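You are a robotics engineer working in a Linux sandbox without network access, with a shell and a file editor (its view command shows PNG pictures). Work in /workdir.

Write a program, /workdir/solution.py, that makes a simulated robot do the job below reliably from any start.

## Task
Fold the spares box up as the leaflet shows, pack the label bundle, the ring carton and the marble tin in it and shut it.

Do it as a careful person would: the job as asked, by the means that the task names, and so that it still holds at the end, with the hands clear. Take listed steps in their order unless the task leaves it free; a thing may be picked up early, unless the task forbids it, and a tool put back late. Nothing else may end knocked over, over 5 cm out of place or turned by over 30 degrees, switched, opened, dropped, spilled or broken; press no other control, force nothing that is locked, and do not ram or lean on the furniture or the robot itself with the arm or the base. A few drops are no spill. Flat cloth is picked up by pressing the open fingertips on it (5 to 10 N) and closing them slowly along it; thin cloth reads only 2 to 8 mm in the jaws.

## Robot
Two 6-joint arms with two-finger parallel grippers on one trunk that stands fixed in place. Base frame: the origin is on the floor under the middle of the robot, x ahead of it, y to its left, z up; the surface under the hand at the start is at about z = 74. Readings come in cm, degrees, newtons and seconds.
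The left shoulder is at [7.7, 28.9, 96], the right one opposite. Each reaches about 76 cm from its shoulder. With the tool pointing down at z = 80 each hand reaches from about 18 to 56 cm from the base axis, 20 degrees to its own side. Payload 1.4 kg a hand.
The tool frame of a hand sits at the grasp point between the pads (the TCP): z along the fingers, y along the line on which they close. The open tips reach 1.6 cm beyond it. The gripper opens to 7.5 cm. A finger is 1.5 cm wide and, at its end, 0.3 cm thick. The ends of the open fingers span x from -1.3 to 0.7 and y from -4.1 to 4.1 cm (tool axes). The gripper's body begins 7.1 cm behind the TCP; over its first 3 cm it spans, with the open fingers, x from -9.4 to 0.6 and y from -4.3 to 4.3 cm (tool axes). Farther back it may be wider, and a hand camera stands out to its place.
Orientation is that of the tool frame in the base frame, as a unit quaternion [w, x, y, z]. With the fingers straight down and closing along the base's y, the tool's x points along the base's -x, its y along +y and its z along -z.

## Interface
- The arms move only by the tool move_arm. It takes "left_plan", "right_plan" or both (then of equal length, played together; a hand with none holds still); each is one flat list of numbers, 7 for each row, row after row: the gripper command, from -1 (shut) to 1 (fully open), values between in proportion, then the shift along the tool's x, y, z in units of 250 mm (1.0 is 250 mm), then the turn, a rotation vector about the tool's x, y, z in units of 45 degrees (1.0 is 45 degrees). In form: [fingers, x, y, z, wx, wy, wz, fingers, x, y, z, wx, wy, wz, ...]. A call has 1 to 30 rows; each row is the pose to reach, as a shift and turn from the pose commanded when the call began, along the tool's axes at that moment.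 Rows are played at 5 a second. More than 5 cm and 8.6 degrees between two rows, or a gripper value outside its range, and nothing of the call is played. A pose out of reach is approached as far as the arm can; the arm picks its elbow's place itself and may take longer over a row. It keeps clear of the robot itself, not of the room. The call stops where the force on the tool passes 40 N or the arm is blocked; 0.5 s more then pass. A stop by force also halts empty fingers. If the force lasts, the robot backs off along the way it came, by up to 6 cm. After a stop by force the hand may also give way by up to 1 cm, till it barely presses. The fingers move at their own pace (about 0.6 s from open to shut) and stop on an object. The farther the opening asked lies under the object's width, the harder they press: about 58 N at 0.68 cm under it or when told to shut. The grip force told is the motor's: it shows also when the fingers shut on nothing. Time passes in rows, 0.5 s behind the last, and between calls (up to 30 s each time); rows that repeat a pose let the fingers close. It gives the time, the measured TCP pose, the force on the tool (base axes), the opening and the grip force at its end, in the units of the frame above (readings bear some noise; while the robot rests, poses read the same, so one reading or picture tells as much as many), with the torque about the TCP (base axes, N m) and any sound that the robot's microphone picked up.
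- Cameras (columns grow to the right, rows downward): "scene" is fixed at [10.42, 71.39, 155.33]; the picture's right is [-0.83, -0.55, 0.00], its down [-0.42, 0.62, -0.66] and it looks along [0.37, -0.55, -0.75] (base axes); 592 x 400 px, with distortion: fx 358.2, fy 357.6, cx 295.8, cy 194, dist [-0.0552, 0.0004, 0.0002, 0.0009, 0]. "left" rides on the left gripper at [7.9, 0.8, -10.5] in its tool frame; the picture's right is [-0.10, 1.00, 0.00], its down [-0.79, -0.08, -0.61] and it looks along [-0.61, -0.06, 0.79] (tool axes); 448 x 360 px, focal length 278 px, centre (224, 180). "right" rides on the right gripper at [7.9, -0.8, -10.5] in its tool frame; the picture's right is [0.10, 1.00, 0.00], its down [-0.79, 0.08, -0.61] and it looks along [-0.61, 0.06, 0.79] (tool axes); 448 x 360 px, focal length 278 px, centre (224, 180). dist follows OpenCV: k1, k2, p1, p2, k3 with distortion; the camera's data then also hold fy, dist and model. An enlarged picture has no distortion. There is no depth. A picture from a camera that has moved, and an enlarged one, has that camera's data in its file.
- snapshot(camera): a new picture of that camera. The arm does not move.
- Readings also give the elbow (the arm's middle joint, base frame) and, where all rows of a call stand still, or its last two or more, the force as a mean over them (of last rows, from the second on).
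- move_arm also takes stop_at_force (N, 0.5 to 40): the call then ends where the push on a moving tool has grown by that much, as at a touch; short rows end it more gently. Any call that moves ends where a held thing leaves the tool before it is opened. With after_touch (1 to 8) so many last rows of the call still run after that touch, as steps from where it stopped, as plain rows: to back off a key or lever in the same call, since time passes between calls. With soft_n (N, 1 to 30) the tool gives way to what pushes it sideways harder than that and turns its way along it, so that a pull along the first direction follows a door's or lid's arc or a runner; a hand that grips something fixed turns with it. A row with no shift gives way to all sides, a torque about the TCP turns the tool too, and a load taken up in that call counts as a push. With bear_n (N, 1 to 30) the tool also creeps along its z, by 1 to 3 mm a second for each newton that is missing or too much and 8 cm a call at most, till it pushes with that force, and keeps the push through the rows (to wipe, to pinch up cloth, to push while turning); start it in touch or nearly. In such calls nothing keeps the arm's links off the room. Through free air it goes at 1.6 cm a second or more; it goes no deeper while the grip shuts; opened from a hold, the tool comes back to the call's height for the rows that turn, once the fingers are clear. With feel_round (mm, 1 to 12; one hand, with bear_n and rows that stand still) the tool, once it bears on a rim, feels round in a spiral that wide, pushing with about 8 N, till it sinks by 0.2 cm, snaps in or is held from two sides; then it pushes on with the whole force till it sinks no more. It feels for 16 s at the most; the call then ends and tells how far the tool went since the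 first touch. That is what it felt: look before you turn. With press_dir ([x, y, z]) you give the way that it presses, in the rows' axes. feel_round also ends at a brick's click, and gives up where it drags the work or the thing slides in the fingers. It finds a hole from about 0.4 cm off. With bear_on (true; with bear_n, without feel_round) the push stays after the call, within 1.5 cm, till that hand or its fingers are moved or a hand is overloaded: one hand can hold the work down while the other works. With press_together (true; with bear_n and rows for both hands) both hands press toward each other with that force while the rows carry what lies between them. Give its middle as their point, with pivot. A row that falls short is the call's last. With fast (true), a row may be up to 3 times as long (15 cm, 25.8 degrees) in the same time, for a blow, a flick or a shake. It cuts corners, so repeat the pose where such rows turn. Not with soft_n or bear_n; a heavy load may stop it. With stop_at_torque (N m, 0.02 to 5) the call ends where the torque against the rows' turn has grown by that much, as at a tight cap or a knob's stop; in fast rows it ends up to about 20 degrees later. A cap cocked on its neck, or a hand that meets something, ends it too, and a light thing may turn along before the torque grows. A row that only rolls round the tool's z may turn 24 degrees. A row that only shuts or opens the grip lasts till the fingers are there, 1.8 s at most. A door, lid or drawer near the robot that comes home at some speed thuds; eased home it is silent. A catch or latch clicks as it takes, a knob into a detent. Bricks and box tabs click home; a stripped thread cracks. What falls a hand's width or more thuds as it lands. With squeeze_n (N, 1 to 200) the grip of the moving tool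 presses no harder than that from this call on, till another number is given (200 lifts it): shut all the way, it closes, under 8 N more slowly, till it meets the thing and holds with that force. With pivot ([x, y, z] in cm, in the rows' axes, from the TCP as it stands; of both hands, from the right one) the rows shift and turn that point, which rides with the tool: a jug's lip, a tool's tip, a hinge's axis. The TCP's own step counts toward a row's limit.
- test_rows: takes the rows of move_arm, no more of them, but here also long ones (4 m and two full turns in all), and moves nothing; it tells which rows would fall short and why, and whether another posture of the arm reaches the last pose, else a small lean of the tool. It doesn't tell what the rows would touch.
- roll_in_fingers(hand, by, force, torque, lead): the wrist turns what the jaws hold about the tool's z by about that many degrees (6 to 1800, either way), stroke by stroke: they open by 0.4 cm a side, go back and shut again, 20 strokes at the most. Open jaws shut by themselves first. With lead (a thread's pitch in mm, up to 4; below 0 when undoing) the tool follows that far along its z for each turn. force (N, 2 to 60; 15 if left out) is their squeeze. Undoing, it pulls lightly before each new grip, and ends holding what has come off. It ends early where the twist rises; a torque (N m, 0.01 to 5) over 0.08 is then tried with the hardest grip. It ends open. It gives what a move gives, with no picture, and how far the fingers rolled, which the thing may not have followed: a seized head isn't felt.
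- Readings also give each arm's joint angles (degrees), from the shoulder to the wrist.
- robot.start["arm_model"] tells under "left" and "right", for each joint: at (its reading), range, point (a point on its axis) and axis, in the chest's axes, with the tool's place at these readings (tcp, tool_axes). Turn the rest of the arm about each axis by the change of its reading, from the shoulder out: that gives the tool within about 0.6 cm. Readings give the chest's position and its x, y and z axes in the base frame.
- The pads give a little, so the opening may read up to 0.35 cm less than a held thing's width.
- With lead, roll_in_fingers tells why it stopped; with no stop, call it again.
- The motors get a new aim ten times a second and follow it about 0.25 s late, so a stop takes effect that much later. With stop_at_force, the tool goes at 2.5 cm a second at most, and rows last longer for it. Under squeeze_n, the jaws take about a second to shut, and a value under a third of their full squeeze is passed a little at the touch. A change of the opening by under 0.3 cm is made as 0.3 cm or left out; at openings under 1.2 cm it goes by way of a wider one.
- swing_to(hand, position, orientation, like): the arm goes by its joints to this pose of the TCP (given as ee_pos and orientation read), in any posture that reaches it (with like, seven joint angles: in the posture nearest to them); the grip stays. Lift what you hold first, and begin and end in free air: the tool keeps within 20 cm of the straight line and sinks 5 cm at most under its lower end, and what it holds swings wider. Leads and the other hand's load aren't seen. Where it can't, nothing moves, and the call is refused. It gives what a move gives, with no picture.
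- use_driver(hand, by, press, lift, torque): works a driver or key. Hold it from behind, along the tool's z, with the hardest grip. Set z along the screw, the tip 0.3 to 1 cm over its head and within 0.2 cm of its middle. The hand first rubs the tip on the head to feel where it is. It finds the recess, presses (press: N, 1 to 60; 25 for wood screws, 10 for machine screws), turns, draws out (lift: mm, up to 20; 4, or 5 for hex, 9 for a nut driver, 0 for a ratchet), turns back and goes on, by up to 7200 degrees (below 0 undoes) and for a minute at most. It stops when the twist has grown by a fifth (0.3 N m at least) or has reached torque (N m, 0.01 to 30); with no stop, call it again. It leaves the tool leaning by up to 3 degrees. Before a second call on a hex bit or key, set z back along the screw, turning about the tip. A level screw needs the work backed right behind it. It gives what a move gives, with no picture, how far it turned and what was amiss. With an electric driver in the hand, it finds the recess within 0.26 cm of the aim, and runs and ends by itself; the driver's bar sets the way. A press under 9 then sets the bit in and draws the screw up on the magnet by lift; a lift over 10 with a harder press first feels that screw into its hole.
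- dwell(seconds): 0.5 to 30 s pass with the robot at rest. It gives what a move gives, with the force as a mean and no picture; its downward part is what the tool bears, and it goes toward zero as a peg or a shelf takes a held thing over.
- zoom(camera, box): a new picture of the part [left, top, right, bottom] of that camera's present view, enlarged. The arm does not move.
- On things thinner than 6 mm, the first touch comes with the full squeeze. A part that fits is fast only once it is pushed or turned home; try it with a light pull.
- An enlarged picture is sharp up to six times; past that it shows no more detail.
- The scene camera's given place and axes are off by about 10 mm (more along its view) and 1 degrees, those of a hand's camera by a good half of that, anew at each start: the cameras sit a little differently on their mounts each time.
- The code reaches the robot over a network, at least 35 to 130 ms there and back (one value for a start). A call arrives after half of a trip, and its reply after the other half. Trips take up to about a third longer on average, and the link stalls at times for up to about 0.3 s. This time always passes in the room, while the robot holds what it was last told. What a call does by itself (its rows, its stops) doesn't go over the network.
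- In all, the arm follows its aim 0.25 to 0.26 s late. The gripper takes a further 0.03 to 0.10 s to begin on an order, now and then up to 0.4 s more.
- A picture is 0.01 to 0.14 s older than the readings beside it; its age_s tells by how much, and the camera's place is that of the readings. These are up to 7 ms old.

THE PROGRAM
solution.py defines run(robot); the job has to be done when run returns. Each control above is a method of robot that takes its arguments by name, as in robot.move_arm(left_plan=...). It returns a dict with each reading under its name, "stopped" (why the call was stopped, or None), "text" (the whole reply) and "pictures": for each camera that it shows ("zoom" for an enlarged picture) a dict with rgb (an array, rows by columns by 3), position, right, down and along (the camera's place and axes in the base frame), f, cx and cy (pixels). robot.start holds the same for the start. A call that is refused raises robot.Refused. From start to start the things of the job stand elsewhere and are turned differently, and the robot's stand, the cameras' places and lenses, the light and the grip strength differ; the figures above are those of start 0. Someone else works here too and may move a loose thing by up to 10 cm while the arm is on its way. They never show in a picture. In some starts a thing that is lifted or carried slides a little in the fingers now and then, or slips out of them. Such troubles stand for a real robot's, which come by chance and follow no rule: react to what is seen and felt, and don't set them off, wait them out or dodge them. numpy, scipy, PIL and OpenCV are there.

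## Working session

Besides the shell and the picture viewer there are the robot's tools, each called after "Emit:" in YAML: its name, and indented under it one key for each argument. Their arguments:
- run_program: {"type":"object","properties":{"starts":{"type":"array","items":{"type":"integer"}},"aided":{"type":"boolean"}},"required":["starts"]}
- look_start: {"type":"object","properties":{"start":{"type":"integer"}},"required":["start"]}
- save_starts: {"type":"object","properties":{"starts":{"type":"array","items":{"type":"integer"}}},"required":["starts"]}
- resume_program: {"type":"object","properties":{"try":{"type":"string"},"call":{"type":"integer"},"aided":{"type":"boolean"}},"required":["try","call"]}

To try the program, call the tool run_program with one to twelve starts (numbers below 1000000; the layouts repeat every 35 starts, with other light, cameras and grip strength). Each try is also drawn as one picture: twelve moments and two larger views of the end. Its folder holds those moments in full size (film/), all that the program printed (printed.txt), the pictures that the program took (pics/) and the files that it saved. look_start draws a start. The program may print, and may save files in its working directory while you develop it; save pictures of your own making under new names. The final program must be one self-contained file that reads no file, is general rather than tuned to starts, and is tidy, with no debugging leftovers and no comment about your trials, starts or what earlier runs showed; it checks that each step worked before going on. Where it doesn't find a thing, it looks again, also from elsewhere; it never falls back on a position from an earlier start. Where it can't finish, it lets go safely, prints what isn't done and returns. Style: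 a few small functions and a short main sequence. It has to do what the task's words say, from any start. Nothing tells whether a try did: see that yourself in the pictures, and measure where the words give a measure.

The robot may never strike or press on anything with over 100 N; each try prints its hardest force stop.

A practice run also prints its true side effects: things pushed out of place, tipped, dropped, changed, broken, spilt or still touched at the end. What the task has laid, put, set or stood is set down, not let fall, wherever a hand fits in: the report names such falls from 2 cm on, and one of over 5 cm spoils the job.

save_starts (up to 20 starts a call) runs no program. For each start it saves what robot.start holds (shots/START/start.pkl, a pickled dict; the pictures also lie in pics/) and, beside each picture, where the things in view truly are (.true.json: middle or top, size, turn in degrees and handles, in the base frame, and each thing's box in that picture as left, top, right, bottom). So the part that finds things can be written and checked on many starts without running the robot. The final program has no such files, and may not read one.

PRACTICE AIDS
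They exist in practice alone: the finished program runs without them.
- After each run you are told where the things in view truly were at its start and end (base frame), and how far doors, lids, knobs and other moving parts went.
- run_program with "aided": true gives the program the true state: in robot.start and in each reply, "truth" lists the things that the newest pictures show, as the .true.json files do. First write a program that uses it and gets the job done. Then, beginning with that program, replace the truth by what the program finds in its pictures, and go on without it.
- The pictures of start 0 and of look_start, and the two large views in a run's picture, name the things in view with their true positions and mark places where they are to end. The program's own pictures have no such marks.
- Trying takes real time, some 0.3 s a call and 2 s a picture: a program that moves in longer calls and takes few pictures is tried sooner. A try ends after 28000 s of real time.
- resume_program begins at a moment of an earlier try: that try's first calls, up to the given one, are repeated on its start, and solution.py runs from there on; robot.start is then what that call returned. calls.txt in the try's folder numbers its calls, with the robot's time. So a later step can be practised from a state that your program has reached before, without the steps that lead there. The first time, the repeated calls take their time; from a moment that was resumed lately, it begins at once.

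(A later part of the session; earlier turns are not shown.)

View /workdir/my/a.png

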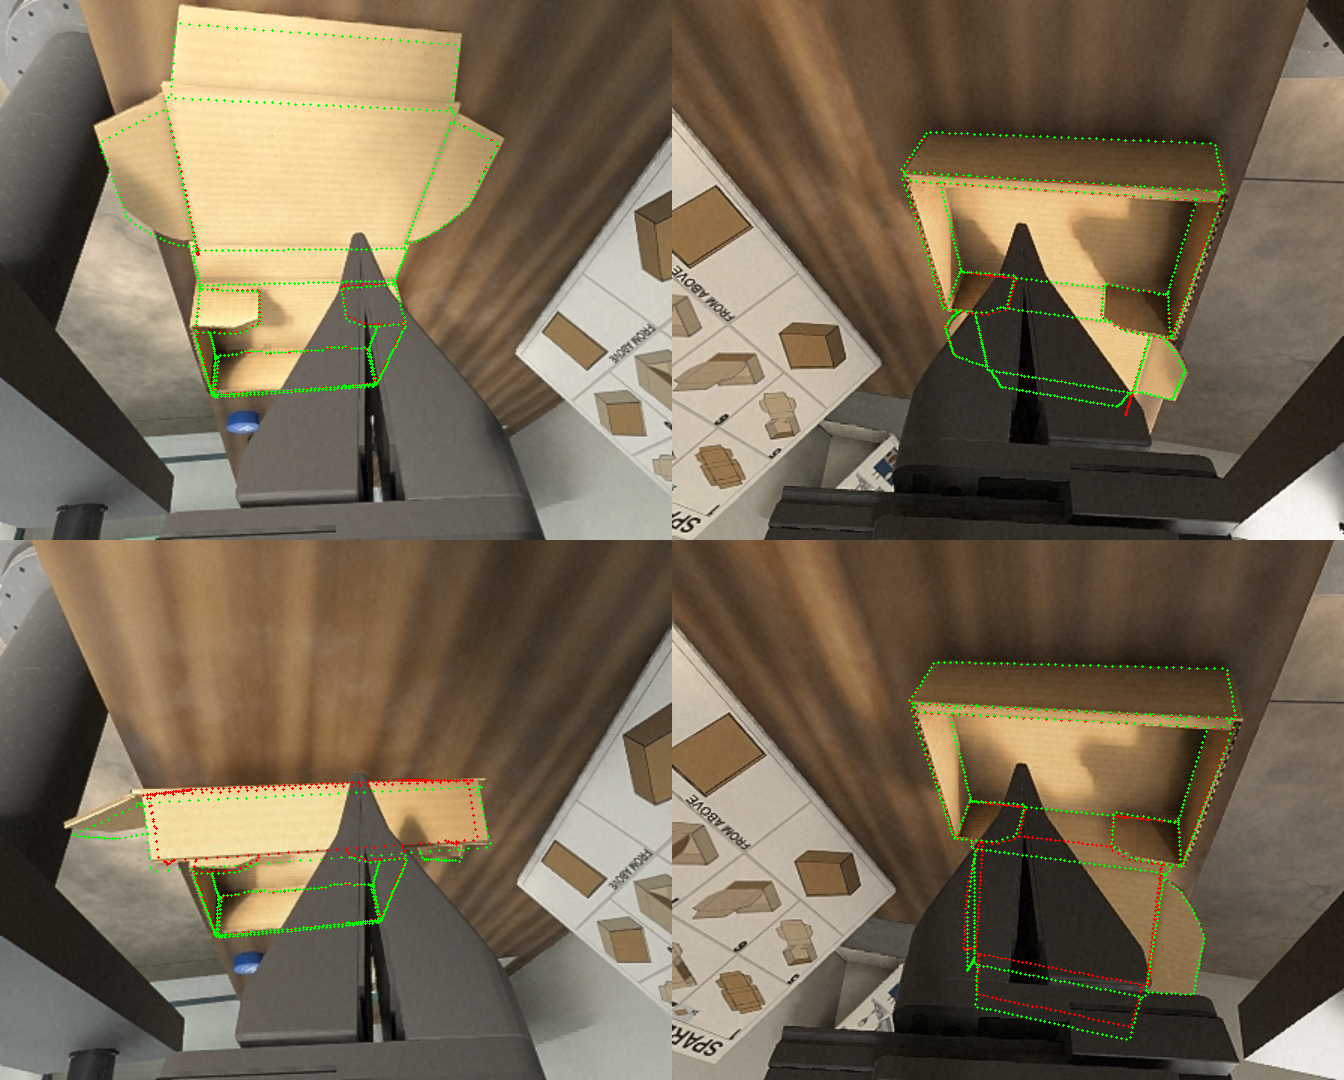

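```bash
cd /workdir && sed -n 46,215p parts/2_vis.py; cat t37.py | head -30
```

```text
def bounds(corners):
    """The eight lines (outward normal, offset) that bound a panel, taken as convex."""
    hull = cv2.convexHull(np.float32(corners))[:, 0]
    sides = np.roll(hull, -1, axis=0) - hull
    outward = np.c_[sides[:, 1], -sides[:, 0]] / np.linalg.norm(sides, axis=1)[:, None]
    return np.resize(np.c_[outward, (hull * outward).sum(1)], (8, 3)).T


BOUNDS = np.array([bounds(panel.corners) for panel in PANELS.values()])


def within(points, margin=0.0):
    """For each panel, which flat points lie in it when it is grown by a margin."""
    return (points[..., :2] @ BOUNDS[:, :2] - BOUNDS[:, 2:]).max(-1) < margin


def panel_edges(step=0.5):
    """Points along the cut edges and creases: their panel, the panel beyond (-1 for none), flat place and outward normal."""
    found = []
    for number, panel in enumerate(PANELS.values()):
        corners = np.array(panel.corners)
        for a, b in zip(corners, np.roll(corners, -1, axis=0)):
            length = np.linalg.norm(b - a)
            count, normal = round(length / step), np.array([b[1] - a[1], a[0] - b[0]]) / length
            found += [(number, *(a + (b - a) * (k + 0.5) / count), CARD / 2, *normal, 0) for k in range(count if length > 0.5 else 0)]
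    owners, points, normals = np.array(found)[:, 0].astype(int), np.array(found)[:, 1:4], np.array(found)[:, 4:]
    beyond = within(points + 0.05 * normals) & (np.arange(len(PANELS))[:, None] != owners)
    beyond = np.where(beyond.any(0), beyond.argmax(0), -1)
    return [part[beyond < owners] for part in (owners, beyond, points, normals)]


EDGE_PANEL, EDGE_BEYOND, EDGE_POINT, EDGE_NORMAL = panel_edges()


def place_points(frames, owners, points):
    return np.einsum("nij,nj->ni", frames[0][owners], points) + frames[1][owners]


def from_panels(frames, point):
    """A point of the box frame in each panel's flat coordinates."""
    return np.einsum("pji,pj->pi", frames[0], point - frames[1])


def card_depth(frames, eye, points, margin=0.0):
    """Where rays from the eye through points first meet the card: 1 is at the point, infinity nowhere."""
    start, rays = from_panels(frames, eye)[:, None], (points - eye) @ frames[0]
    share = (CARD / 2 - start[..., 2]) / np.where(abs(rays[..., 2]) < 1e-6, 1e-6, rays[..., 2])
    return np.where((share > 0) & within(start + share[..., None] * rays, margin), share, np.inf).min(0)


# ---------------------------------------------------------------- pictures

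def stated_camera(picture):
    return Frame(np.column_stack([picture["right"], picture["down"], picture["along"]]), picture["position"])


def pixels(picture, points):
    """Where points, given in the camera's frame, show in its picture."""
    x, y = (points[..., k] / np.maximum(points[..., 2], 0.1) for k in (0, 1))
    if "dist" in picture:
        k1, k2, p1, p2, k3 = picture["dist"]
        r = np.minimum(x * x + y * y, 2)
        gain = 1 + r * (k1 + r * (k2 + r * k3))
        x, y = x * gain + 2 * p1 * x * y + p2 * (r + 2 * x * x), y * gain + p1 * (r + 2 * y * y) + 2 * p2 * x * y
    return np.stack([picture["f"] * x + picture["cx"], picture.get("fy", picture["f"]) * y + picture["cy"]], -1)


def sample(image, at, border=cv2.BORDER_CONSTANT):
    at = at.astype(np.float32)
    return cv2.remap(image, at[..., 0], at[..., 1], cv2.INTER_LINEAR, borderMode=border)


def blurred(image, blur):
    return cv2.GaussianBlur(np.float32(image), (0, 0), blur)


def brightness(picture):
    """The picture's log brightness, less its greyness, so that the card stands out from whatever lies behind it."""
    rgb = blurred(picture["rgb"], 0.8)
    return np.log(np.maximum(rgb[..., 0] + 0.5 * rgb[..., 1] - 0.8 * rgb[..., 2], 0) + 8)


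def brown_parts(picture):
    """Where the picture is brown, as card and table are, and not grey, as the robot is."""
    rgb = blurred(picture["rgb"], 0.8) + 4
    return cv2.erode(np.float32((rgb[..., 0] - rgb[..., 2]) / (rgb[..., 0] + rgb[..., 2]) > 0.13), np.ones((3, 3)))


FINGER_HULL = np.array([(x, y, z) for x, z, thick in ((0.7, 1.7, 0.5), (-1.3, 1.7, 0.5), (0.7, -5.5, 2.5), (-9.6, -5.5, 2.5))
                        for y in (0, thick)])


def past_fingers(picture, mount, width):
    """Where a hand's picture isn't taken up by the hand itself."""
    clear = np.ones(picture["rgb"].shape[:2], np.float32)
    clear[int(0.75 * len(clear)):] = 0
    for s in (-1, 1):
        corners = pixels(picture, mount.inv((FINGER_HULL + (0, width / 2, 0)) * (1, s, 1)))
        cv2.fillConvexPoly(clear, cv2.convexHull(np.int32(corners)), 0)
    return cv2.erode(clear, np.ones((11, 11)))


def slopes(light, usable, blur, floor):
    """The direction in which the brightness grows, weakened where it hardly changes."""
    slope = np.dstack(np.gradient(blurred(light, blur)))
    return (slope * (usable / (np.linalg.norm(slope, axis=-1) + floor))[..., None]).astype(np.float32)


def rim(frames, eye):
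    """The cut edges that the eye sees against the table: their panels, flat points and flat outward normals."""
    eyes = from_panels(frames, eye)[EDGE_PANEL] - EDGE_POINT
    facing = np.sign(eyes[:, 2]) * np.where((eyes * EDGE_NORMAL).sum(1) > 0, -1, 1)
    points = EDGE_POINT + np.outer(facing, UP) * CARD / 2
    free = np.isinf(card_depth(frames, eye, place_points(frames, EDGE_PANEL, EDGE_POINT + 0.45 * EDGE_NORMAL)))
    return EDGE_PANEL[free], points[free], EDGE_NORMAL[free]


def search_blank(picture, camera):
    """The place of the flat blank that fits the picture best, and how well (0 to 1)."""
    scale, half = 1.5, 57
    x, y = np.meshgrid(np.arange(-10, 100, 1 / scale), np.arange(-45, 75, 1 / scale), indexing="ij")
    at = pixels(picture, camera.inv(np.dstack([x, y, np.full_like(x, TABLE)])))
    slope = slopes(sample(brightness(picture), at, cv2.BORDER_REPLICATE), sample(brown_parts(picture), at), 0.8, 0.06)
    _, points, normals = rim(folded({}), 100 * UP)
    found = []
    for yaw in range(-180, 180, 3):
        stencil, R = np.zeros((2 * half + 1, 2 * half + 1, 2), np.float32), turn(yaw * UP)
        cells = np.round(points @ R.T * scale).astype(int) + half
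        np.add.at(stencil, (cells[:, 0], cells[:, 1]), -(normals @ R.T)[:, :2])
        score = sum(cv2.filter2D(slope[..., k], -1, stencil[..., k], borderType=cv2.BORDER_CONSTANT) for k in (0, 1))
        found.append((score.max() / len(points), x.flat[score.argmax()], y.flat[score.argmax()], yaw))
    score, *place = max(found)
    return on_table(*place), score


def nudged(frame, change):
    return Frame(turn(change[3:6]) @ frame.R, frame.t + change[:3])


def in_picture(picture, camera, frames, edges):
    """Pixels of edge points and the outward normals there."""
    owners, points, normals = edges
    at, on, out = (pixels(picture, camera.inv(place_points(frames, owners, points + 0.1 * shift)))
                   for shift in (0, np.cross(UP, normals), normals))
    across = (on - at)[:, ::-1] * (1, -1)
    across /= np.linalg.norm(across, axis=1, keepdims=True) + 1e-9
    return at, across * np.sign(((out - at) * across).sum(1))[:, None]


def edge_offsets(light, clear, at, across, reach):
    """How far along each normal the picture falls from bright to dark, and where it clearly does."""
    steps = np.arange(-reach - 2, reach + 2.1, 0.5)
    lines = at[:, None] + steps[:, None] * across[:, None]
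    values, usable, steps = sample(light, lines), sample(clear, lines) > 0.9, steps[2:-2]
    fall = np.where(usable[:, :-4] & usable[:, 4:], values[:, :-4] - values[:, 4:], 0)
    best = (fall * (1 - 0.5 * (steps / (reach + 1)) ** 2))[:, 1:-1].argmax(1) + 1
    a, b, c = (fall[np.arange(len(best)), best + k] for k in (-1, 0, 1))
    return steps[best] + 0.25 * np.clip((a - c) / np.minimum(a - 2 * b + c, -1e-6), -2, 2), (b > 0.07) & (a > 0) & (c > 0)


def aim_camera(picture, camera, sweep=10):
    """Turn a roughly known camera (box frame) till the flat blank's outline lies on the picture's edges."""
    slope = slopes(brightness(picture), picture["clear"], 3, 0.02)[..., ::-1].copy()
    frames = folded({})
    edges = [part[::2] for part in rim(frames, camera.t)]
    swings = [(i, j) for i in range(-sweep, sweep + 1) for j in range(-sweep, sweep + 1)]
    found = []
    for twist in range(-8, 9, 2):
import sys,pickle,glob,time; sys.path.insert(0,'/workdir')
import numpy as np
from core import *
def cases(pat):
    for f in sorted(glob.glob('/workdir/runs/'+pat+'/pics.pkl')):
        P=[p for p in pickle.load(open(f,'rb')) if 'true' in p and 'expected' in p]
        for a,b in zip(P[::2],P[1::2]): yield f[14:-9],a,b
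if __name__=='__main__':
  for pat in ('121_*','122_*','123_*','124_*'):
    for f,a,b in cases(pat):
        if not ({'top','front'}&set(a['expected'])): continue
        tb,ta=a['true']; fb,fa=a['fit']
        e=[fa.get(k,0)-ta[k] for k in ('front','top','inner')]
        if max(map(abs,e))<14: continue
        F=Fit([a['pic'],b['pic']],fb,fa); F.aim(); s0=F.score(fa,FINE)[0],F.score(fa,COARSE)[0]
        g={**fa,**{k:ta[k] for k in ('front','top','inner')}}
        F.first=g
        for k in ('front','top','inner'): F.angles=g; F.bend(np.arange(-4,5),FINE,k); g=F.angles
        print(f,a['n'],[round(ta[k]) for k in ('front','top','inner')],[round(fa.get(k,0)) for k in ('front','top','inner')],'fit %.0f %.0f'%s0,'true %.0f %.0f'%(F.score(g,FINE)[0],F.score(g,COARSE)[0]))
```

```bash
cd /workdir && echo S9; grep -n "" runs/128_start9/log.txt | sed -n '/^[0-9]*:467 /,$p' | cut -d: -f2- | cut -c1-170 | head -24; echo S2; awk '/CK fold_sides/{f=1} f' runs/128_start2/log.txt | cut -c1-120 | grep -v "let_go\|come_in l -2" | sed -n 15,60p
```

```text
S9
467 survey m669 37.2,3.7,-3.3
468 come_in r -2.3,-7.9,2.5 e-0.3,-0.3,-0.3 F0,-2,1 w4.0 
469 come_in l 10.1,21.8,-0.3 e-0.9,-0.2,-0.6 F1,-1,20 w0.0 
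470 grip r -2.1,-7.4,2.7 e-0.1,0.2,-0.1 F0,-1,0 w0.9 
471 loosen_wi r 0.2,-7.3,6.8 e0.3,0.3,-0.2 F4,4,-1 w0.9 [39.6,4.9 -2 T21] rlw=21 bw=-2
472 let_go l 5.0,22.1,12.1 e-0.5,0.3,0.1 F4,-1,0 w0.0 [39.8,4.8 -3 T21] 
473 loosen_wi r -2.2,-7.7,2.7 e-0.2,-0.2,-0.1 F2,2,-1 w0.9 [38.5,4.4 -4] wt=90 rlw=17
474 release r -2.1,-7.7,2.7 e0.0,0.0,-0.0 F2,1,-1 w3.4 [38.6,4.4 -4] wt=90
475 let_go r -1.6,-17.5,9.5 e0.0,-0.1,-0.1 F1,3,-0 w3.4 bw=-0
478 survey m735 37.3,3.3,-4.3 w+=17(+3)
479 fold_lid_ l 11.1,19.9,12.9 e-0.1,0.2,-0.3 F-6,1,-1 w3.0 
STUCK stopped in row 26 (right hand): the force on the tool passed its limit at 95 N (the readings are from after the stop); the commanded pose is now the measured one []
481 release l 10.9,19.9,12.7 e-0.0,0.1,-0.2 F-5,-1,-2 w7.5 [20.9,9.0 -79 T3] llw=85 ld=-1 bw=-2 rbe=90
482 lift_clea l 10.9,20.0,12.6 e0.0,0.1,-0.1 F-5,-0,-0 w7.5 
STUCK the arms would meet ['oached as far as the arm can: row 9 (row 9: the arm would meet the other arm; short by 0.7 cm and 0.0 degrees)']
model gap (np.float64(0.3084633072071936), 'fore', 'wrist') l 50.7,23.0,87.6 j-4.8,54.9,48.0,85.8,4.0,-89.1 r 36.2,20.5,88.7 j60.2,52.2,54.9,39.7,7.2,-47.4
SOUND heard: thud
484 lift_clea l 10.5,24.2,12.0 e-0.2,0.2,-0.6 F5,0,1 w7.5 [26.6,41.7 -2 T51] 
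485 lift_clea r -3.0,12.0,14.7 e0.1,0.7,2.7 F3,4,0 w0.0 [22.7,41.0 -10] 
488 let_go l 4.6,23.9,11.8 e-0.0,0.2,-0.2 F5,-0,-1 w7.5 r -0.8,-16.7,14.3 e-0.1,-0.2,-0.2 F1,2,0 w0.0 
NOTE broken off
492 let_go l -0.3,32.8,16.9 e-0.2,-0.0,-0.0 F3,0,1 w0.0 r 0.2,-16.9,16.9 e0.0,-0.1,-0.0 F2,2,0 w0.0 
NOTE broken off
496 let_go l 0.1,33.1,17.2 e0.4,0.2,0.3 F1,-0,0 w0.0 r 0.1,-17.0,16.7 e-0.1,-0.2,-0.2 F3,2,1 w0.0 
S2
177 survey m805 37.9,14.7,-0.3 e++=92(+2)
179 come_in r -10.6,-11.9,3.6 e0.1,0.2,0.1 F-3,-4,1 w4.9 lfe=41 ls=92
180 swing_ear r -9.6,-8.8,3.7 e-0.0,0.9,0.2 F-2,-4,1 w7.2 lfe=87
181 swing_ear r -9.4,-5.4,3.2 e-0.3,-1.4,-0.3 F-1,-4,0 w2.5 [38.1,14.7 0] lfe=149 ls=90
wait 
183 swing_ear r -9.9,-11.5,8.0 e0.1,-0.0,-0.1 F-0,0,-2 w6.3 [38.0,14.7 0] lfe=64 ls=69
187 survey m824 38.1,14.5,-0.3 e--=64(-0)
189 come_in r -10.1,-11.2,3.7 e0.6,0.9,0.2 F-1,-4,1 w4.9 lfe=69
190 swing_ear r -9.4,-8.5,3.7 e0.1,1.3,0.2 F-2,-4,1 w7.2 lfe=82
191 swing_ear r -10.3,-6.8,4.0 e0.5,-3.4,0.5 F3,0,4 w6.3 [37.1,15.1 -5] lfe=85 ls=76
wait 
193 swing_ear r -10.4,-11.1,7.9 e-0.4,0.3,-0.2 F-1,1,-2 w6.4 lfe=82 ls=80
197 survey m701 37.3,15.1,-4.7 e--=82(-2)
198 slide l -0.6,23.9,-0.1 e-0.6,-0.1,-0.1 F-1,-1,7 w0.0 r -0.6,-12.4,-0.4 e-0.6,-0.4,-0.4 F-2,-2,7 w0.0 
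199 slide l -2.5,23.2,0.0 e-0.4,-0.2,0.1 F5,1,6 w0.0 r 1.3,-13.1,-0.5 e-0.1,-0.7,-0.1 F-7,-1,9 w0.0 [37.5,14.5 -1] 
200 slide l -2.5,23.2,8.0 e0.1,0.0,0.0 F-1,-1,-1 w0.0 r 1.3,-13.0,7.3 e0.0,0.0,-0.2 F1,1,-2 w0.0 
204 survey m691 37.5,14.6,-0.0
206 come_in r 9.9,-12.1,3.4 e-0.8,0.1,-0.4 F4,3,-1 w4.9 rfe=40 rs=92
207 swing_ear r 9.0,-8.8,4.1 e-0.5,0.8,0.1 F-5,-5,1 w7.0 rfe=87 rs=87
208 swing_ear r 9.4,-4.8,3.4 e0.2,-0.9,-0.3 F-5,-7,0 w2.2 rfe=154
wait 
210 swing_ear r 9.8,-11.2,8.3 e-0.2,0.1,-0.2 F-1,0,-2 w6.4 [37.5,14.5 0] rfe=72 rs=70
214 survey m801 37.7,14.4,-0.0 e+-=72(+1)
216 come_in r 9.7,-11.6,3.4 e-1.0,0.7,-0.5 F4,3,-0 w4.9 
217 swing_ear r 9.2,-8.5,4.2 e-0.3,1.1,0.2 F-5,-4,1 w7.2 rfe=91
218 swing_ear r 13.5,-3.5,6.7 e3.3,0.0,3.1 F-2,-5,6 w2.0 rfe=150 rs=56
wait rfe=152 rs=51
220 swing_ear r 9.8,-11.3,8.3 e-0.1,0.0,-0.1 F-0,1,-2 w6.4 rfe=69 rs=74
224 survey m726 37.7,14.4,-0.0 e+-=69(+1)
226 come_in r 9.6,-11.6,3.4 e-1.1,0.6,-0.4 F4,3,-1 w4.9 
227 swing_ear r 9.4,-8.4,4.1 e-0.1,1.2,0.1 F-4,-5,0 w7.2 rfe=93
228 swing_ear r 9.2,-5.4,-0.1 e-1.6,-2.0,-3.8 F-3,-3,3 w1.9 [37.4,14.5 -1] rfe=158 rs=92
wait 
230 swing_ear r 9.8,-11.2,8.1 e-0.2,0.1,-0.4 F-0,0,-2 w6.4 rfe=73 rs=76
234 survey m617 37.5,14.4,-0.0 e+-=73(+0)
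236 come_in r 9.6,-11.7,3.3 e-1.0,0.5,-0.6 F4,3,-0 w4.9 
237 swing_ear r 9.3,-8.4,4.2 e-0.2,1.2,0.2 F-4,-4,0 w7.2 rfe=92
238 swing_ear r 9.6,-5.2,0.7 e-1.2,-1.8,-3.0 F-4,-4,-1 w2.0 [37.2,14.5 -1] rfe=156 rs=90
wait [37.2,14.5 -1 T1] bw=1
240 swing_ear r 9.7,-11.3,7.9 e-0.3,0.1,-0.6 F1,-0,-2 w6.3 [37.2,14.5 -1] bw=-0 rfe=74 rs=77
244 survey m682 37.3,14.4,-1.0 e+-=74(+0)
246 come_in r 9.7,-11.6,3.5 e-1.0,0.6,-0.4 F4,4,-0 w4.9 
247 swing_ear r 9.3,-8.4,4.2 e-0.3,1.2,0.2 F-4,-4,1 w6.9 rfe=92
248 swing_ear r 10.5,-4.0,2.8 e-0.4,-0.6,-0.8 F-5,-5,-0 w1.9 rfe=164 rs=84
wait [37.2,14.5 -1 T1] bw=1 rs=82
250 swing_ear r 9.7,-11.3,8.1 e-0.2,0.1,-0.4 F-1,1,-2 w6.4 [37.2,14.5 -1] bw=-0 rfe=75 rs=77
```

```bash
cd /workdir && ls && wc -l parts/*.py && cat solution.py | head -30
```

```text
__pycache__
brief.sh
build.sh
coll.py
core.py
dev.py
devlib.py
e1.py
e2.py
e3.py
e4.py
e5.py
e6.py
ed.py
fitk.py
full.py
gaps.py
kin.py
last.sh
lay.py
mock.py
mont.py
my
parts
pics
plan.py
pries.py
rect.py
rect2.py
res.sh
runs
shots
show.py
solution.py
start0
t1.py
t10.py
t11.py
t12.py
t13.py
t14.py
t15.py
t16.py
t17.py
t18.py
t19.py
t2.py
t20.py
t21.py
t22.py
t23.py
t24.py
t25.py
t26.py
t27.py
t28.py
t29.py
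t3.py
t30.py
t31.py
t32.py
t33.py
t34.py
t35.py
t36.py
t37.py
t38.py
t39.py
t4.py
t40.py
t41.py
t42.py
t43.py
t44.py
t45.py
t5.py
t6.py
t7.py
t8.py
t9.py
tmp
vis.py
  136 parts/1_geo.py
  264 parts/2_vis.py
  210 parts/3_ctl.py
  134 parts/4_cal.py
  129 parts/4z_survey.py
  365 parts/5_fold.py
  119 parts/6_lid.py
  173 parts/7_pack.py
  146 parts/8_job.py
 1676 total
import sys; sys.path.insert(0,'/workdir')
from dev import *
@guard
def run(robot):
    b=fresh(robot); steps(b); park(b,b.left,b.right); state()
```

```bash
cd /workdir && cat parts/1_geo.py parts/3_ctl.py
```

```text
"""Fold the spares box as its leaflet shows, pack the three things in it and shut it.

Lengths are in cm, angles in degrees, forces in N. The box frame has its origin under the middle
of the box's floor, x across the box and y toward the lid.
"""
from collections import namedtuple
from contextlib import suppress
from functools import partial
from itertools import product

import cv2
import numpy as np
from scipy.optimize import least_squares
from scipy.spatial.transform import Rotation

TABLE = 74.0
UP = np.array([0.0, 0.0, 1.0])


class Stuck(Exception):
    """A step of the job could not be done."""


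# ---------------------------------------------------------------- frames

def turn(vector):
    """The rotation matrix of a rotation vector."""
    return Rotation.from_rotvec(np.radians(vector)).as_matrix()


def turned(matrix):
    """The rotation vector of a rotation matrix."""
    return np.degrees(Rotation.from_matrix(matrix).as_rotvec())


def heading(angle):
    return np.array([np.cos(np.radians(angle)), np.sin(np.radians(angle)), 0.0])


def bearing(vector):
    return np.degrees(np.arctan2(vector[1], vector[0]))


def wrap(angle):
    return (angle + 180) % 360 - 180


class Frame:
    """A rigid motion; call it to map points."""

    def __init__(self, R=np.eye(3), t=(0, 0, 0)):
        self.R, self.t = np.asarray(R, float), np.asarray(t, float)

    def __call__(self, *point):
        return np.asarray(point[0] if len(point) == 1 else point, float) @ self.R.T + self.t

    def __matmul__(self, other):
        return Frame(self.R @ other.R, self(other.t))

    @property
    def inv(self):
        return Frame(self.R.T, -self.R.T @ self.t)

    @property
    def yaw(self):
        return bearing(self.R[:, 0])

    def toward(self, other, share):
        return Frame(self.R @ turn(share * turned(self.R.T @ other.R)), self.t + share * (other.t - self.t))


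def on_table(x, y, yaw):
    return Frame(turn(yaw * UP), (x, y, TABLE))


def pointing(roll, lean=0.0, toward=0.0):
    """Fingers down with the tool's x along the bearing roll, their tips then swung toward a bearing."""
    return turn(lean * heading(toward - 90)) @ turn(roll * UP) @ np.diag([1.0, -1.0, -1.0])


# ---------------------------------------------------------------- the arms' geometry

SHOULDER = {"left": np.array([6.0, 30.0, 96.0]), "right": np.array([6.0, -30.0, 96.0])}
UPPER_ARM, FOREARM, WRIST, CRANK = 26.4, 25.22, 7.39, 13.76
HAND = np.array([4.43, 0.0, 16.63])
LOWEST = np.array([-140, -88, 22, -88, -88, -118])
HIGHEST = np.array([140, 118, 175, 88, 88, 118])
HAND_CORNERS = np.array([(x, s * y, z) for s in (-1, 1) for x, y, z in (
    (0.6, 4, 1.6), (0.6, 6.2, -4), (-9.2, 6.2, -4), (-9.2, 6.2, -7), (0.6, 6.2, -7), (9.5, 2, -10.5))])
CHEST = (16.6, 88)


def joints_for(side, tool):
    """The joint angles that give a tool frame; a place out of reach gives a straight arm."""
    wrist = tool(-HAND) - SHOULDER[side]
    swing = bearing(wrist)
    out, along = heading(swing), tool.R[:, 2]
    pitch = np.arctan2(along @ out, along[2]) % (2 * np.pi)
    r, z = wrist @ out - 2.0 - WRIST * np.sin(pitch), wrist[2] - WRIST * np.cos(pitch)
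    elbow = np.arccos(np.clip((r * r + z * z - UPPER_ARM ** 2 - FOREARM ** 2) / (2 * UPPER_ARM * FOREARM), -1, 1))
    lift = np.arctan2(r, z) - np.arctan2(FOREARM * np.sin(elbow), UPPER_ARM + FOREARM * np.cos(elbow))
    normal = out * np.cos(pitch) - UP * np.sin(pitch)
    roll = np.arctan2(np.cross(normal, tool.R[:, 0]) @ along, normal @ tool.R[:, 0])
    tilt = np.arcsin(np.clip(along @ heading(swing + 90), -1, 1))
    return np.degrees([0, lift, elbow, pitch - lift - elbow, tilt, roll]) + [swing, 0, CRANK, -CRANK, 0, 0]


def chain(side, joints):
    """The tool frame at these joint angles, each joint's axis and a point on it."""
    out, across = heading(joints[0]), heading(joints[0] + 90)
    pitch, (tilt, roll) = sum(joints[1:4]), np.radians(joints[4:])

    def way(angle):
        return out * np.sin(np.radians(angle)) + UP * np.cos(np.radians(angle))

    links = [SHOULDER[side], 2.0 * out, UPPER_ARM * way(joints[1]), FOREARM * way(joints[1] + joints[2] - CRANK),
             WRIST * way(pitch), np.zeros(3)]
    points, normal = np.cumsum(links, axis=0), way(pitch + 90)
    z = way(pitch) * np.cos(tilt) + across * np.sin(tilt)
    x = normal * np.cos(roll) + np.cross(z, normal) * np.sin(roll)
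    R = np.column_stack([x, np.cross(z, x), z])
    return Frame(R, points[-1] + R @ HAND), np.array([UP, across, across, across, -normal, z]), points


def leeway(side, tool):
    """How far the joints stay from their limits at this tool frame."""
    joints = joints_for(side, tool)
    return min(np.min(joints - LOWEST), np.min(HIGHEST - joints))


def clear_of_chest(tool):
    """The tool frame, moved forward as far as the robot needs to keep the hand off its chest."""
    corners = tool(HAND_CORNERS)
    return Frame(t=(np.max(CHEST[0] - corners[corners[:, 2] < CHEST[1], 0], initial=0), 0, 0)) @ tool


# ---------------------------------------------------------------- moving the arms

OPEN = 7.5
TIP = 1.6
MOST_GIVE = 11.8
STIFFNESS = np.array([80.0, 80.0, 80.0, 12.0, 10.0, 10.0])
FLAW_SPREAD = np.array([2, 2, 2, 3.5, 3, 3] + [0.7] * 3 + [0.6] * 3 + [1.2, 1.2, 0.5, 0.4])
Way = namedtuple("Way", "tool width push step", defaults=[np.zeros(3), 1.0])


def way(point, R, width=OPEN, finger=0, push=(0, 0, 0), step=2.5):
    """A waypoint with a fingertip (finger -1 or 1 along the tool's y; 0 for their middle) at a point.

    There the hand is to push with the given force; it gets there in rows of step cm.
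    """
    return Way(Frame(R, point - R @ (0, finger * width / 2, TIP)), width, np.asarray(push, float), step)


def pose_in(reply, side):
    w, x, y, z = reply[side + "_orientation"]
    return Frame(Rotation.from_quat([x, y, z, w]).as_matrix(), reply[side + "_ee_pos"])


def outreach(joints):
    return (UPPER_ARM * np.sin(np.radians(joints[1])) + FOREARM * np.sin(np.radians(joints[1] + joints[2] - CRANK))) / 40


def bent(joints, flaws):
    """How far the true joint angles lie from their readings."""
    return flaws[:6] + np.eye(6)[1] * (0.9 + flaws[15]) * outreach(joints)


def true_tool(side, joints, flaws):
    return Frame(t=flaws[12:15]) @ chain(side, joints + bent(joints, flaws))[0]


class Arm:
    """One arm: its readings, its commanded pose and the flaws that set the true hand apart from the readings.

    The flaws are six joint offsets, the camera's shift and turn on its mount, the arm's shift and its sag.
    """

    def __init__(self, side, start):
        self.side, self.flaws, self.slack = side, np.zeros(len(FLAW_SPREAD)), np.zeros(6)
        self.mount = pose_in(start, side).inv @ stated_camera(start["pictures"][side])
        self.read(start)
        self.restart()

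    def read(self, reply):
        self.joints = joints_for(self.side, pose_in(reply, self.side))
        self.width, self.force = reply[self.side + "_gripper_width"], np.array(reply[self.side + "_force"])
        self.holding = reply[self.side + "_grasp_force"] > 2.5 and self.width > 0.12

    def restart(self):
        """Take the present pose as the commanded one."""
        self.command = chain(self.side, self.joints)[0]
        self.goal = Way(self.tool, self.width, np.zeros(3), 1.0)

    @property
    def tool(self):
        return true_tool(self.side, self.joints, self.flaws)

    @property
    def camera(self):
        return self.tool @ nudged(self.mount, self.flaws[6:12])

    def tip(self, finger=0):
        return self.tool(0, finger * self.width / 2, TIP)

    def joints_at(self, tool):
        """The joints' readings when the hand truly is at this tool frame."""
        joints = joints_for(self.side, Frame(t=-self.flaws[12:15]) @ tool)
        return joints - bent(joints, self.flaws)

    def crowding(self, tool):
        """By how much the robot would keep the hand from this tool frame, for fear of its chest."""
        read = chain(self.side, self.joints_at(tool))[0]
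        return clear_of_chest(read).t[0] - read.t[0]

    def unwound(self, route):
        """The route with a waypoint halfway through each big turn, so that the wrist goes the way round that it can."""
        ways = []
        for start, goal in zip([self.goal, *route], route):
            if np.linalg.norm(turned(start.tool.R.T @ goal.tool.R)) > 100:
                halfway = chain(self.side, (joints_for(self.side, start.tool) + joints_for(self.side, goal.tool)) / 2)[0]
                ways.append(goal._replace(tool=Frame(halfway.R, (start.tool.t + goal.tool.t) / 2)))
            ways.append(goal)
        return ways

    def counts(self, route):
        """The number of rows for each leg of a route."""
        legs = [(start.tool.inv @ goal.tool, goal.step) for start, goal in zip([self.goal, *route], route)]
        return [int(max(np.linalg.norm(leg.t), np.linalg.norm(turned(leg.R)) / 2.7) / step) + 1 for leg, step in legs]

    def rows(self, route, counts):
        """Commanded poses that lead along the route, with the joints' friction and give allowed for."""
        rows, reached = [(self.command, self.goal.width)], self.joints
        for goal, count in zip(route, counts):
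            start, self.goal = self.goal, goal
            for share in np.arange(1, count + 1) / count:
                joints = self.joints_at(start.tool.toward(goal.tool, share))
                self.slack, reached = np.clip(self.slack + (joints - reached) / 0.2, -1, 1), joints
                tool, axes, points = chain(self.side, joints)
                torques = np.cross(axes, tool(0, 0, TIP) - points) @ (start.push + share * (goal.push - start.push)) / 100
                friction = np.array([0.25, 0.3 + 1.1 * outreach(joints), 0.75, 0.8, 0.8, 0.9])
                give = np.degrees(torques / STIFFNESS)
                give *= MOST_GIVE / max(MOST_GIVE, *abs(give), np.linalg.norm(chain(self.side, joints + give)[0].t - tool.t))
                aim = joints + self.slack * friction + give
                aim, last = clear_of_chest(chain(self.side, np.clip(aim, LOWEST + 1, HIGHEST - 1))[0]), rows[-1][0]
                parts = int(max(np.linalg.norm(aim.t - last.t) / 4.9, np.linalg.norm(turned(last.R.T @ aim.R)) / 8.5)) + 1
                rows += [(last.toward(aim, k / parts), start.width + share * (goal.width - start.width))
                         for k in range(1, parts + 1)]
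        return rows[1:]

    def plan(self, rows):
        numbers = []
        for pose, width in rows:
            step = self.command.inv @ pose
            numbers += [np.clip(2 * width / OPEN - 1, -1, 1), *step.t / 25, *turned(step.R) / 45]
        self.command = rows[-1][0]
        return [float(number) for number in numbers]


class Bench:
    """The robot, with what is known of the box: its place and its hinge angles."""

    def __init__(self, robot):
        self.robot, self.box, self.angles, self.locked, self.clicks, self.stopped = robot, None, {}, (), 0, None
        self.left, self.right = Arm("left", robot.start), Arm("right", robot.start)

    def take(self, reply):
        for arm in (self.left, self.right):
            arm.read(reply)
        self.clicks += reply["text"].count("click")
        return reply

    def move(self, arm, *route, **options):
        return self.move_both({arm: arm.unwound(route)}, **options)

    def move_both(self, routes, in_step=False, **options):
        counts = {arm: arm.counts(route) for arm, route in routes.items()}
        rows = {arm: arm.rows(route, np.max(list(counts.values()), 0) if in_step else counts[arm])
                for arm, route in routes.items()}
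        count = max(map(len, rows.values()))
        for first in range(0, count, 30):
            plans = {arm.side + "_plan": arm.plan((own + own[-1:] * count)[first:min(first + 30, count)])
                     for arm, own in rows.items()}
            reply = self.take(self.robot.move_arm(**plans, **options))
            if reply["stopped"] or "short by" in reply["text"]:
                for arm in (self.left, self.right):
                    arm.restart()
                self.stopped = reply["stopped"] or ("the arms would meet" if "other arm" in reply["text"] else "a pose was out of reach")
                raise Stuck(self.stopped)

    def work(self, routes):
        """Move the hands in step with card between their fingers; if the card gives way and so ends the call, go on."""
        goals = {arm: [routes.get(arm, [arm.goal])[-1]] * 3 for arm in (self.left, self.right)}
        for attempt in (routes, goals, goals):
            try:
                return self.move_both(attempt, in_step=True)
            except Stuck as why:
                if "held thing" not in str(why):
                    raise
        raise Stuck("the card keeps leaving the fingers")

    def grip(self, arm, squeeze):
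        """Shut the fingers with this force, and wait till they have met something or each other."""
        for attempt in range(4):
            self.move(arm, *[arm.goal._replace(width=0)] * 6, squeeze_n=squeeze)
            if arm.holding or arm.width < 0.12:
                break

    def release(self, arm, by=2.5):
        self.move(arm, *[Way(arm.tool, min(arm.width + by, OPEN))] * 4)

    def lift_clear(self, arm, aside):
        """Open a hand that may hold something, and take it up and by so much toward its own side."""
        if 0.12 < arm.width < OPEN - 0.3:
            with suppress(Stuck):
                self.release(arm, OPEN)
        shift = (0, aside * np.sign(SHOULDER[arm.side][1]), max(TABLE + 12 - arm.tip()[2], 0))
        with suppress(Stuck):
            self.move(arm, Way(Frame(t=shift) @ arm.tool, arm.width, step=1.2 + aside / 2))

    def recover(self):
        """After a stop the robot's aim is known only roughly: lift the hands, a shut one last, and give it a new one."""
        if self.stopped:
            arms = sorted((self.left, self.right), key=lambda arm: -arm.width)
            for aside in (0, 4, 7):
                if self.stopped:
                    self.stopped = None
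                    for arm in arms:
                        self.lift_clear(arm, aside)
            for arm in arms:
                arm.restart()
                x, y, z, w = Rotation.from_matrix(arm.command.R).as_quat()
                self.take(self.robot.swing_to(hand=arm.side, position=arm.command.t.tolist(), orientation=[w, x, y, z]))

    def wait(self, seconds):
        return self.take(self.robot.dwell(seconds=seconds))

    def picture(self, camera):
        return self.robot.snapshot(camera=camera)["pictures"][camera]

    def look(self, arm):
        """A picture from a hand's camera, with that camera's true frame and the part that the hand leaves clear."""
        picture = self.picture(arm.side)
        return dict(picture, camera=arm.camera, clear=past_fingers(picture, arm.tool.inv @ arm.camera, arm.width))
```

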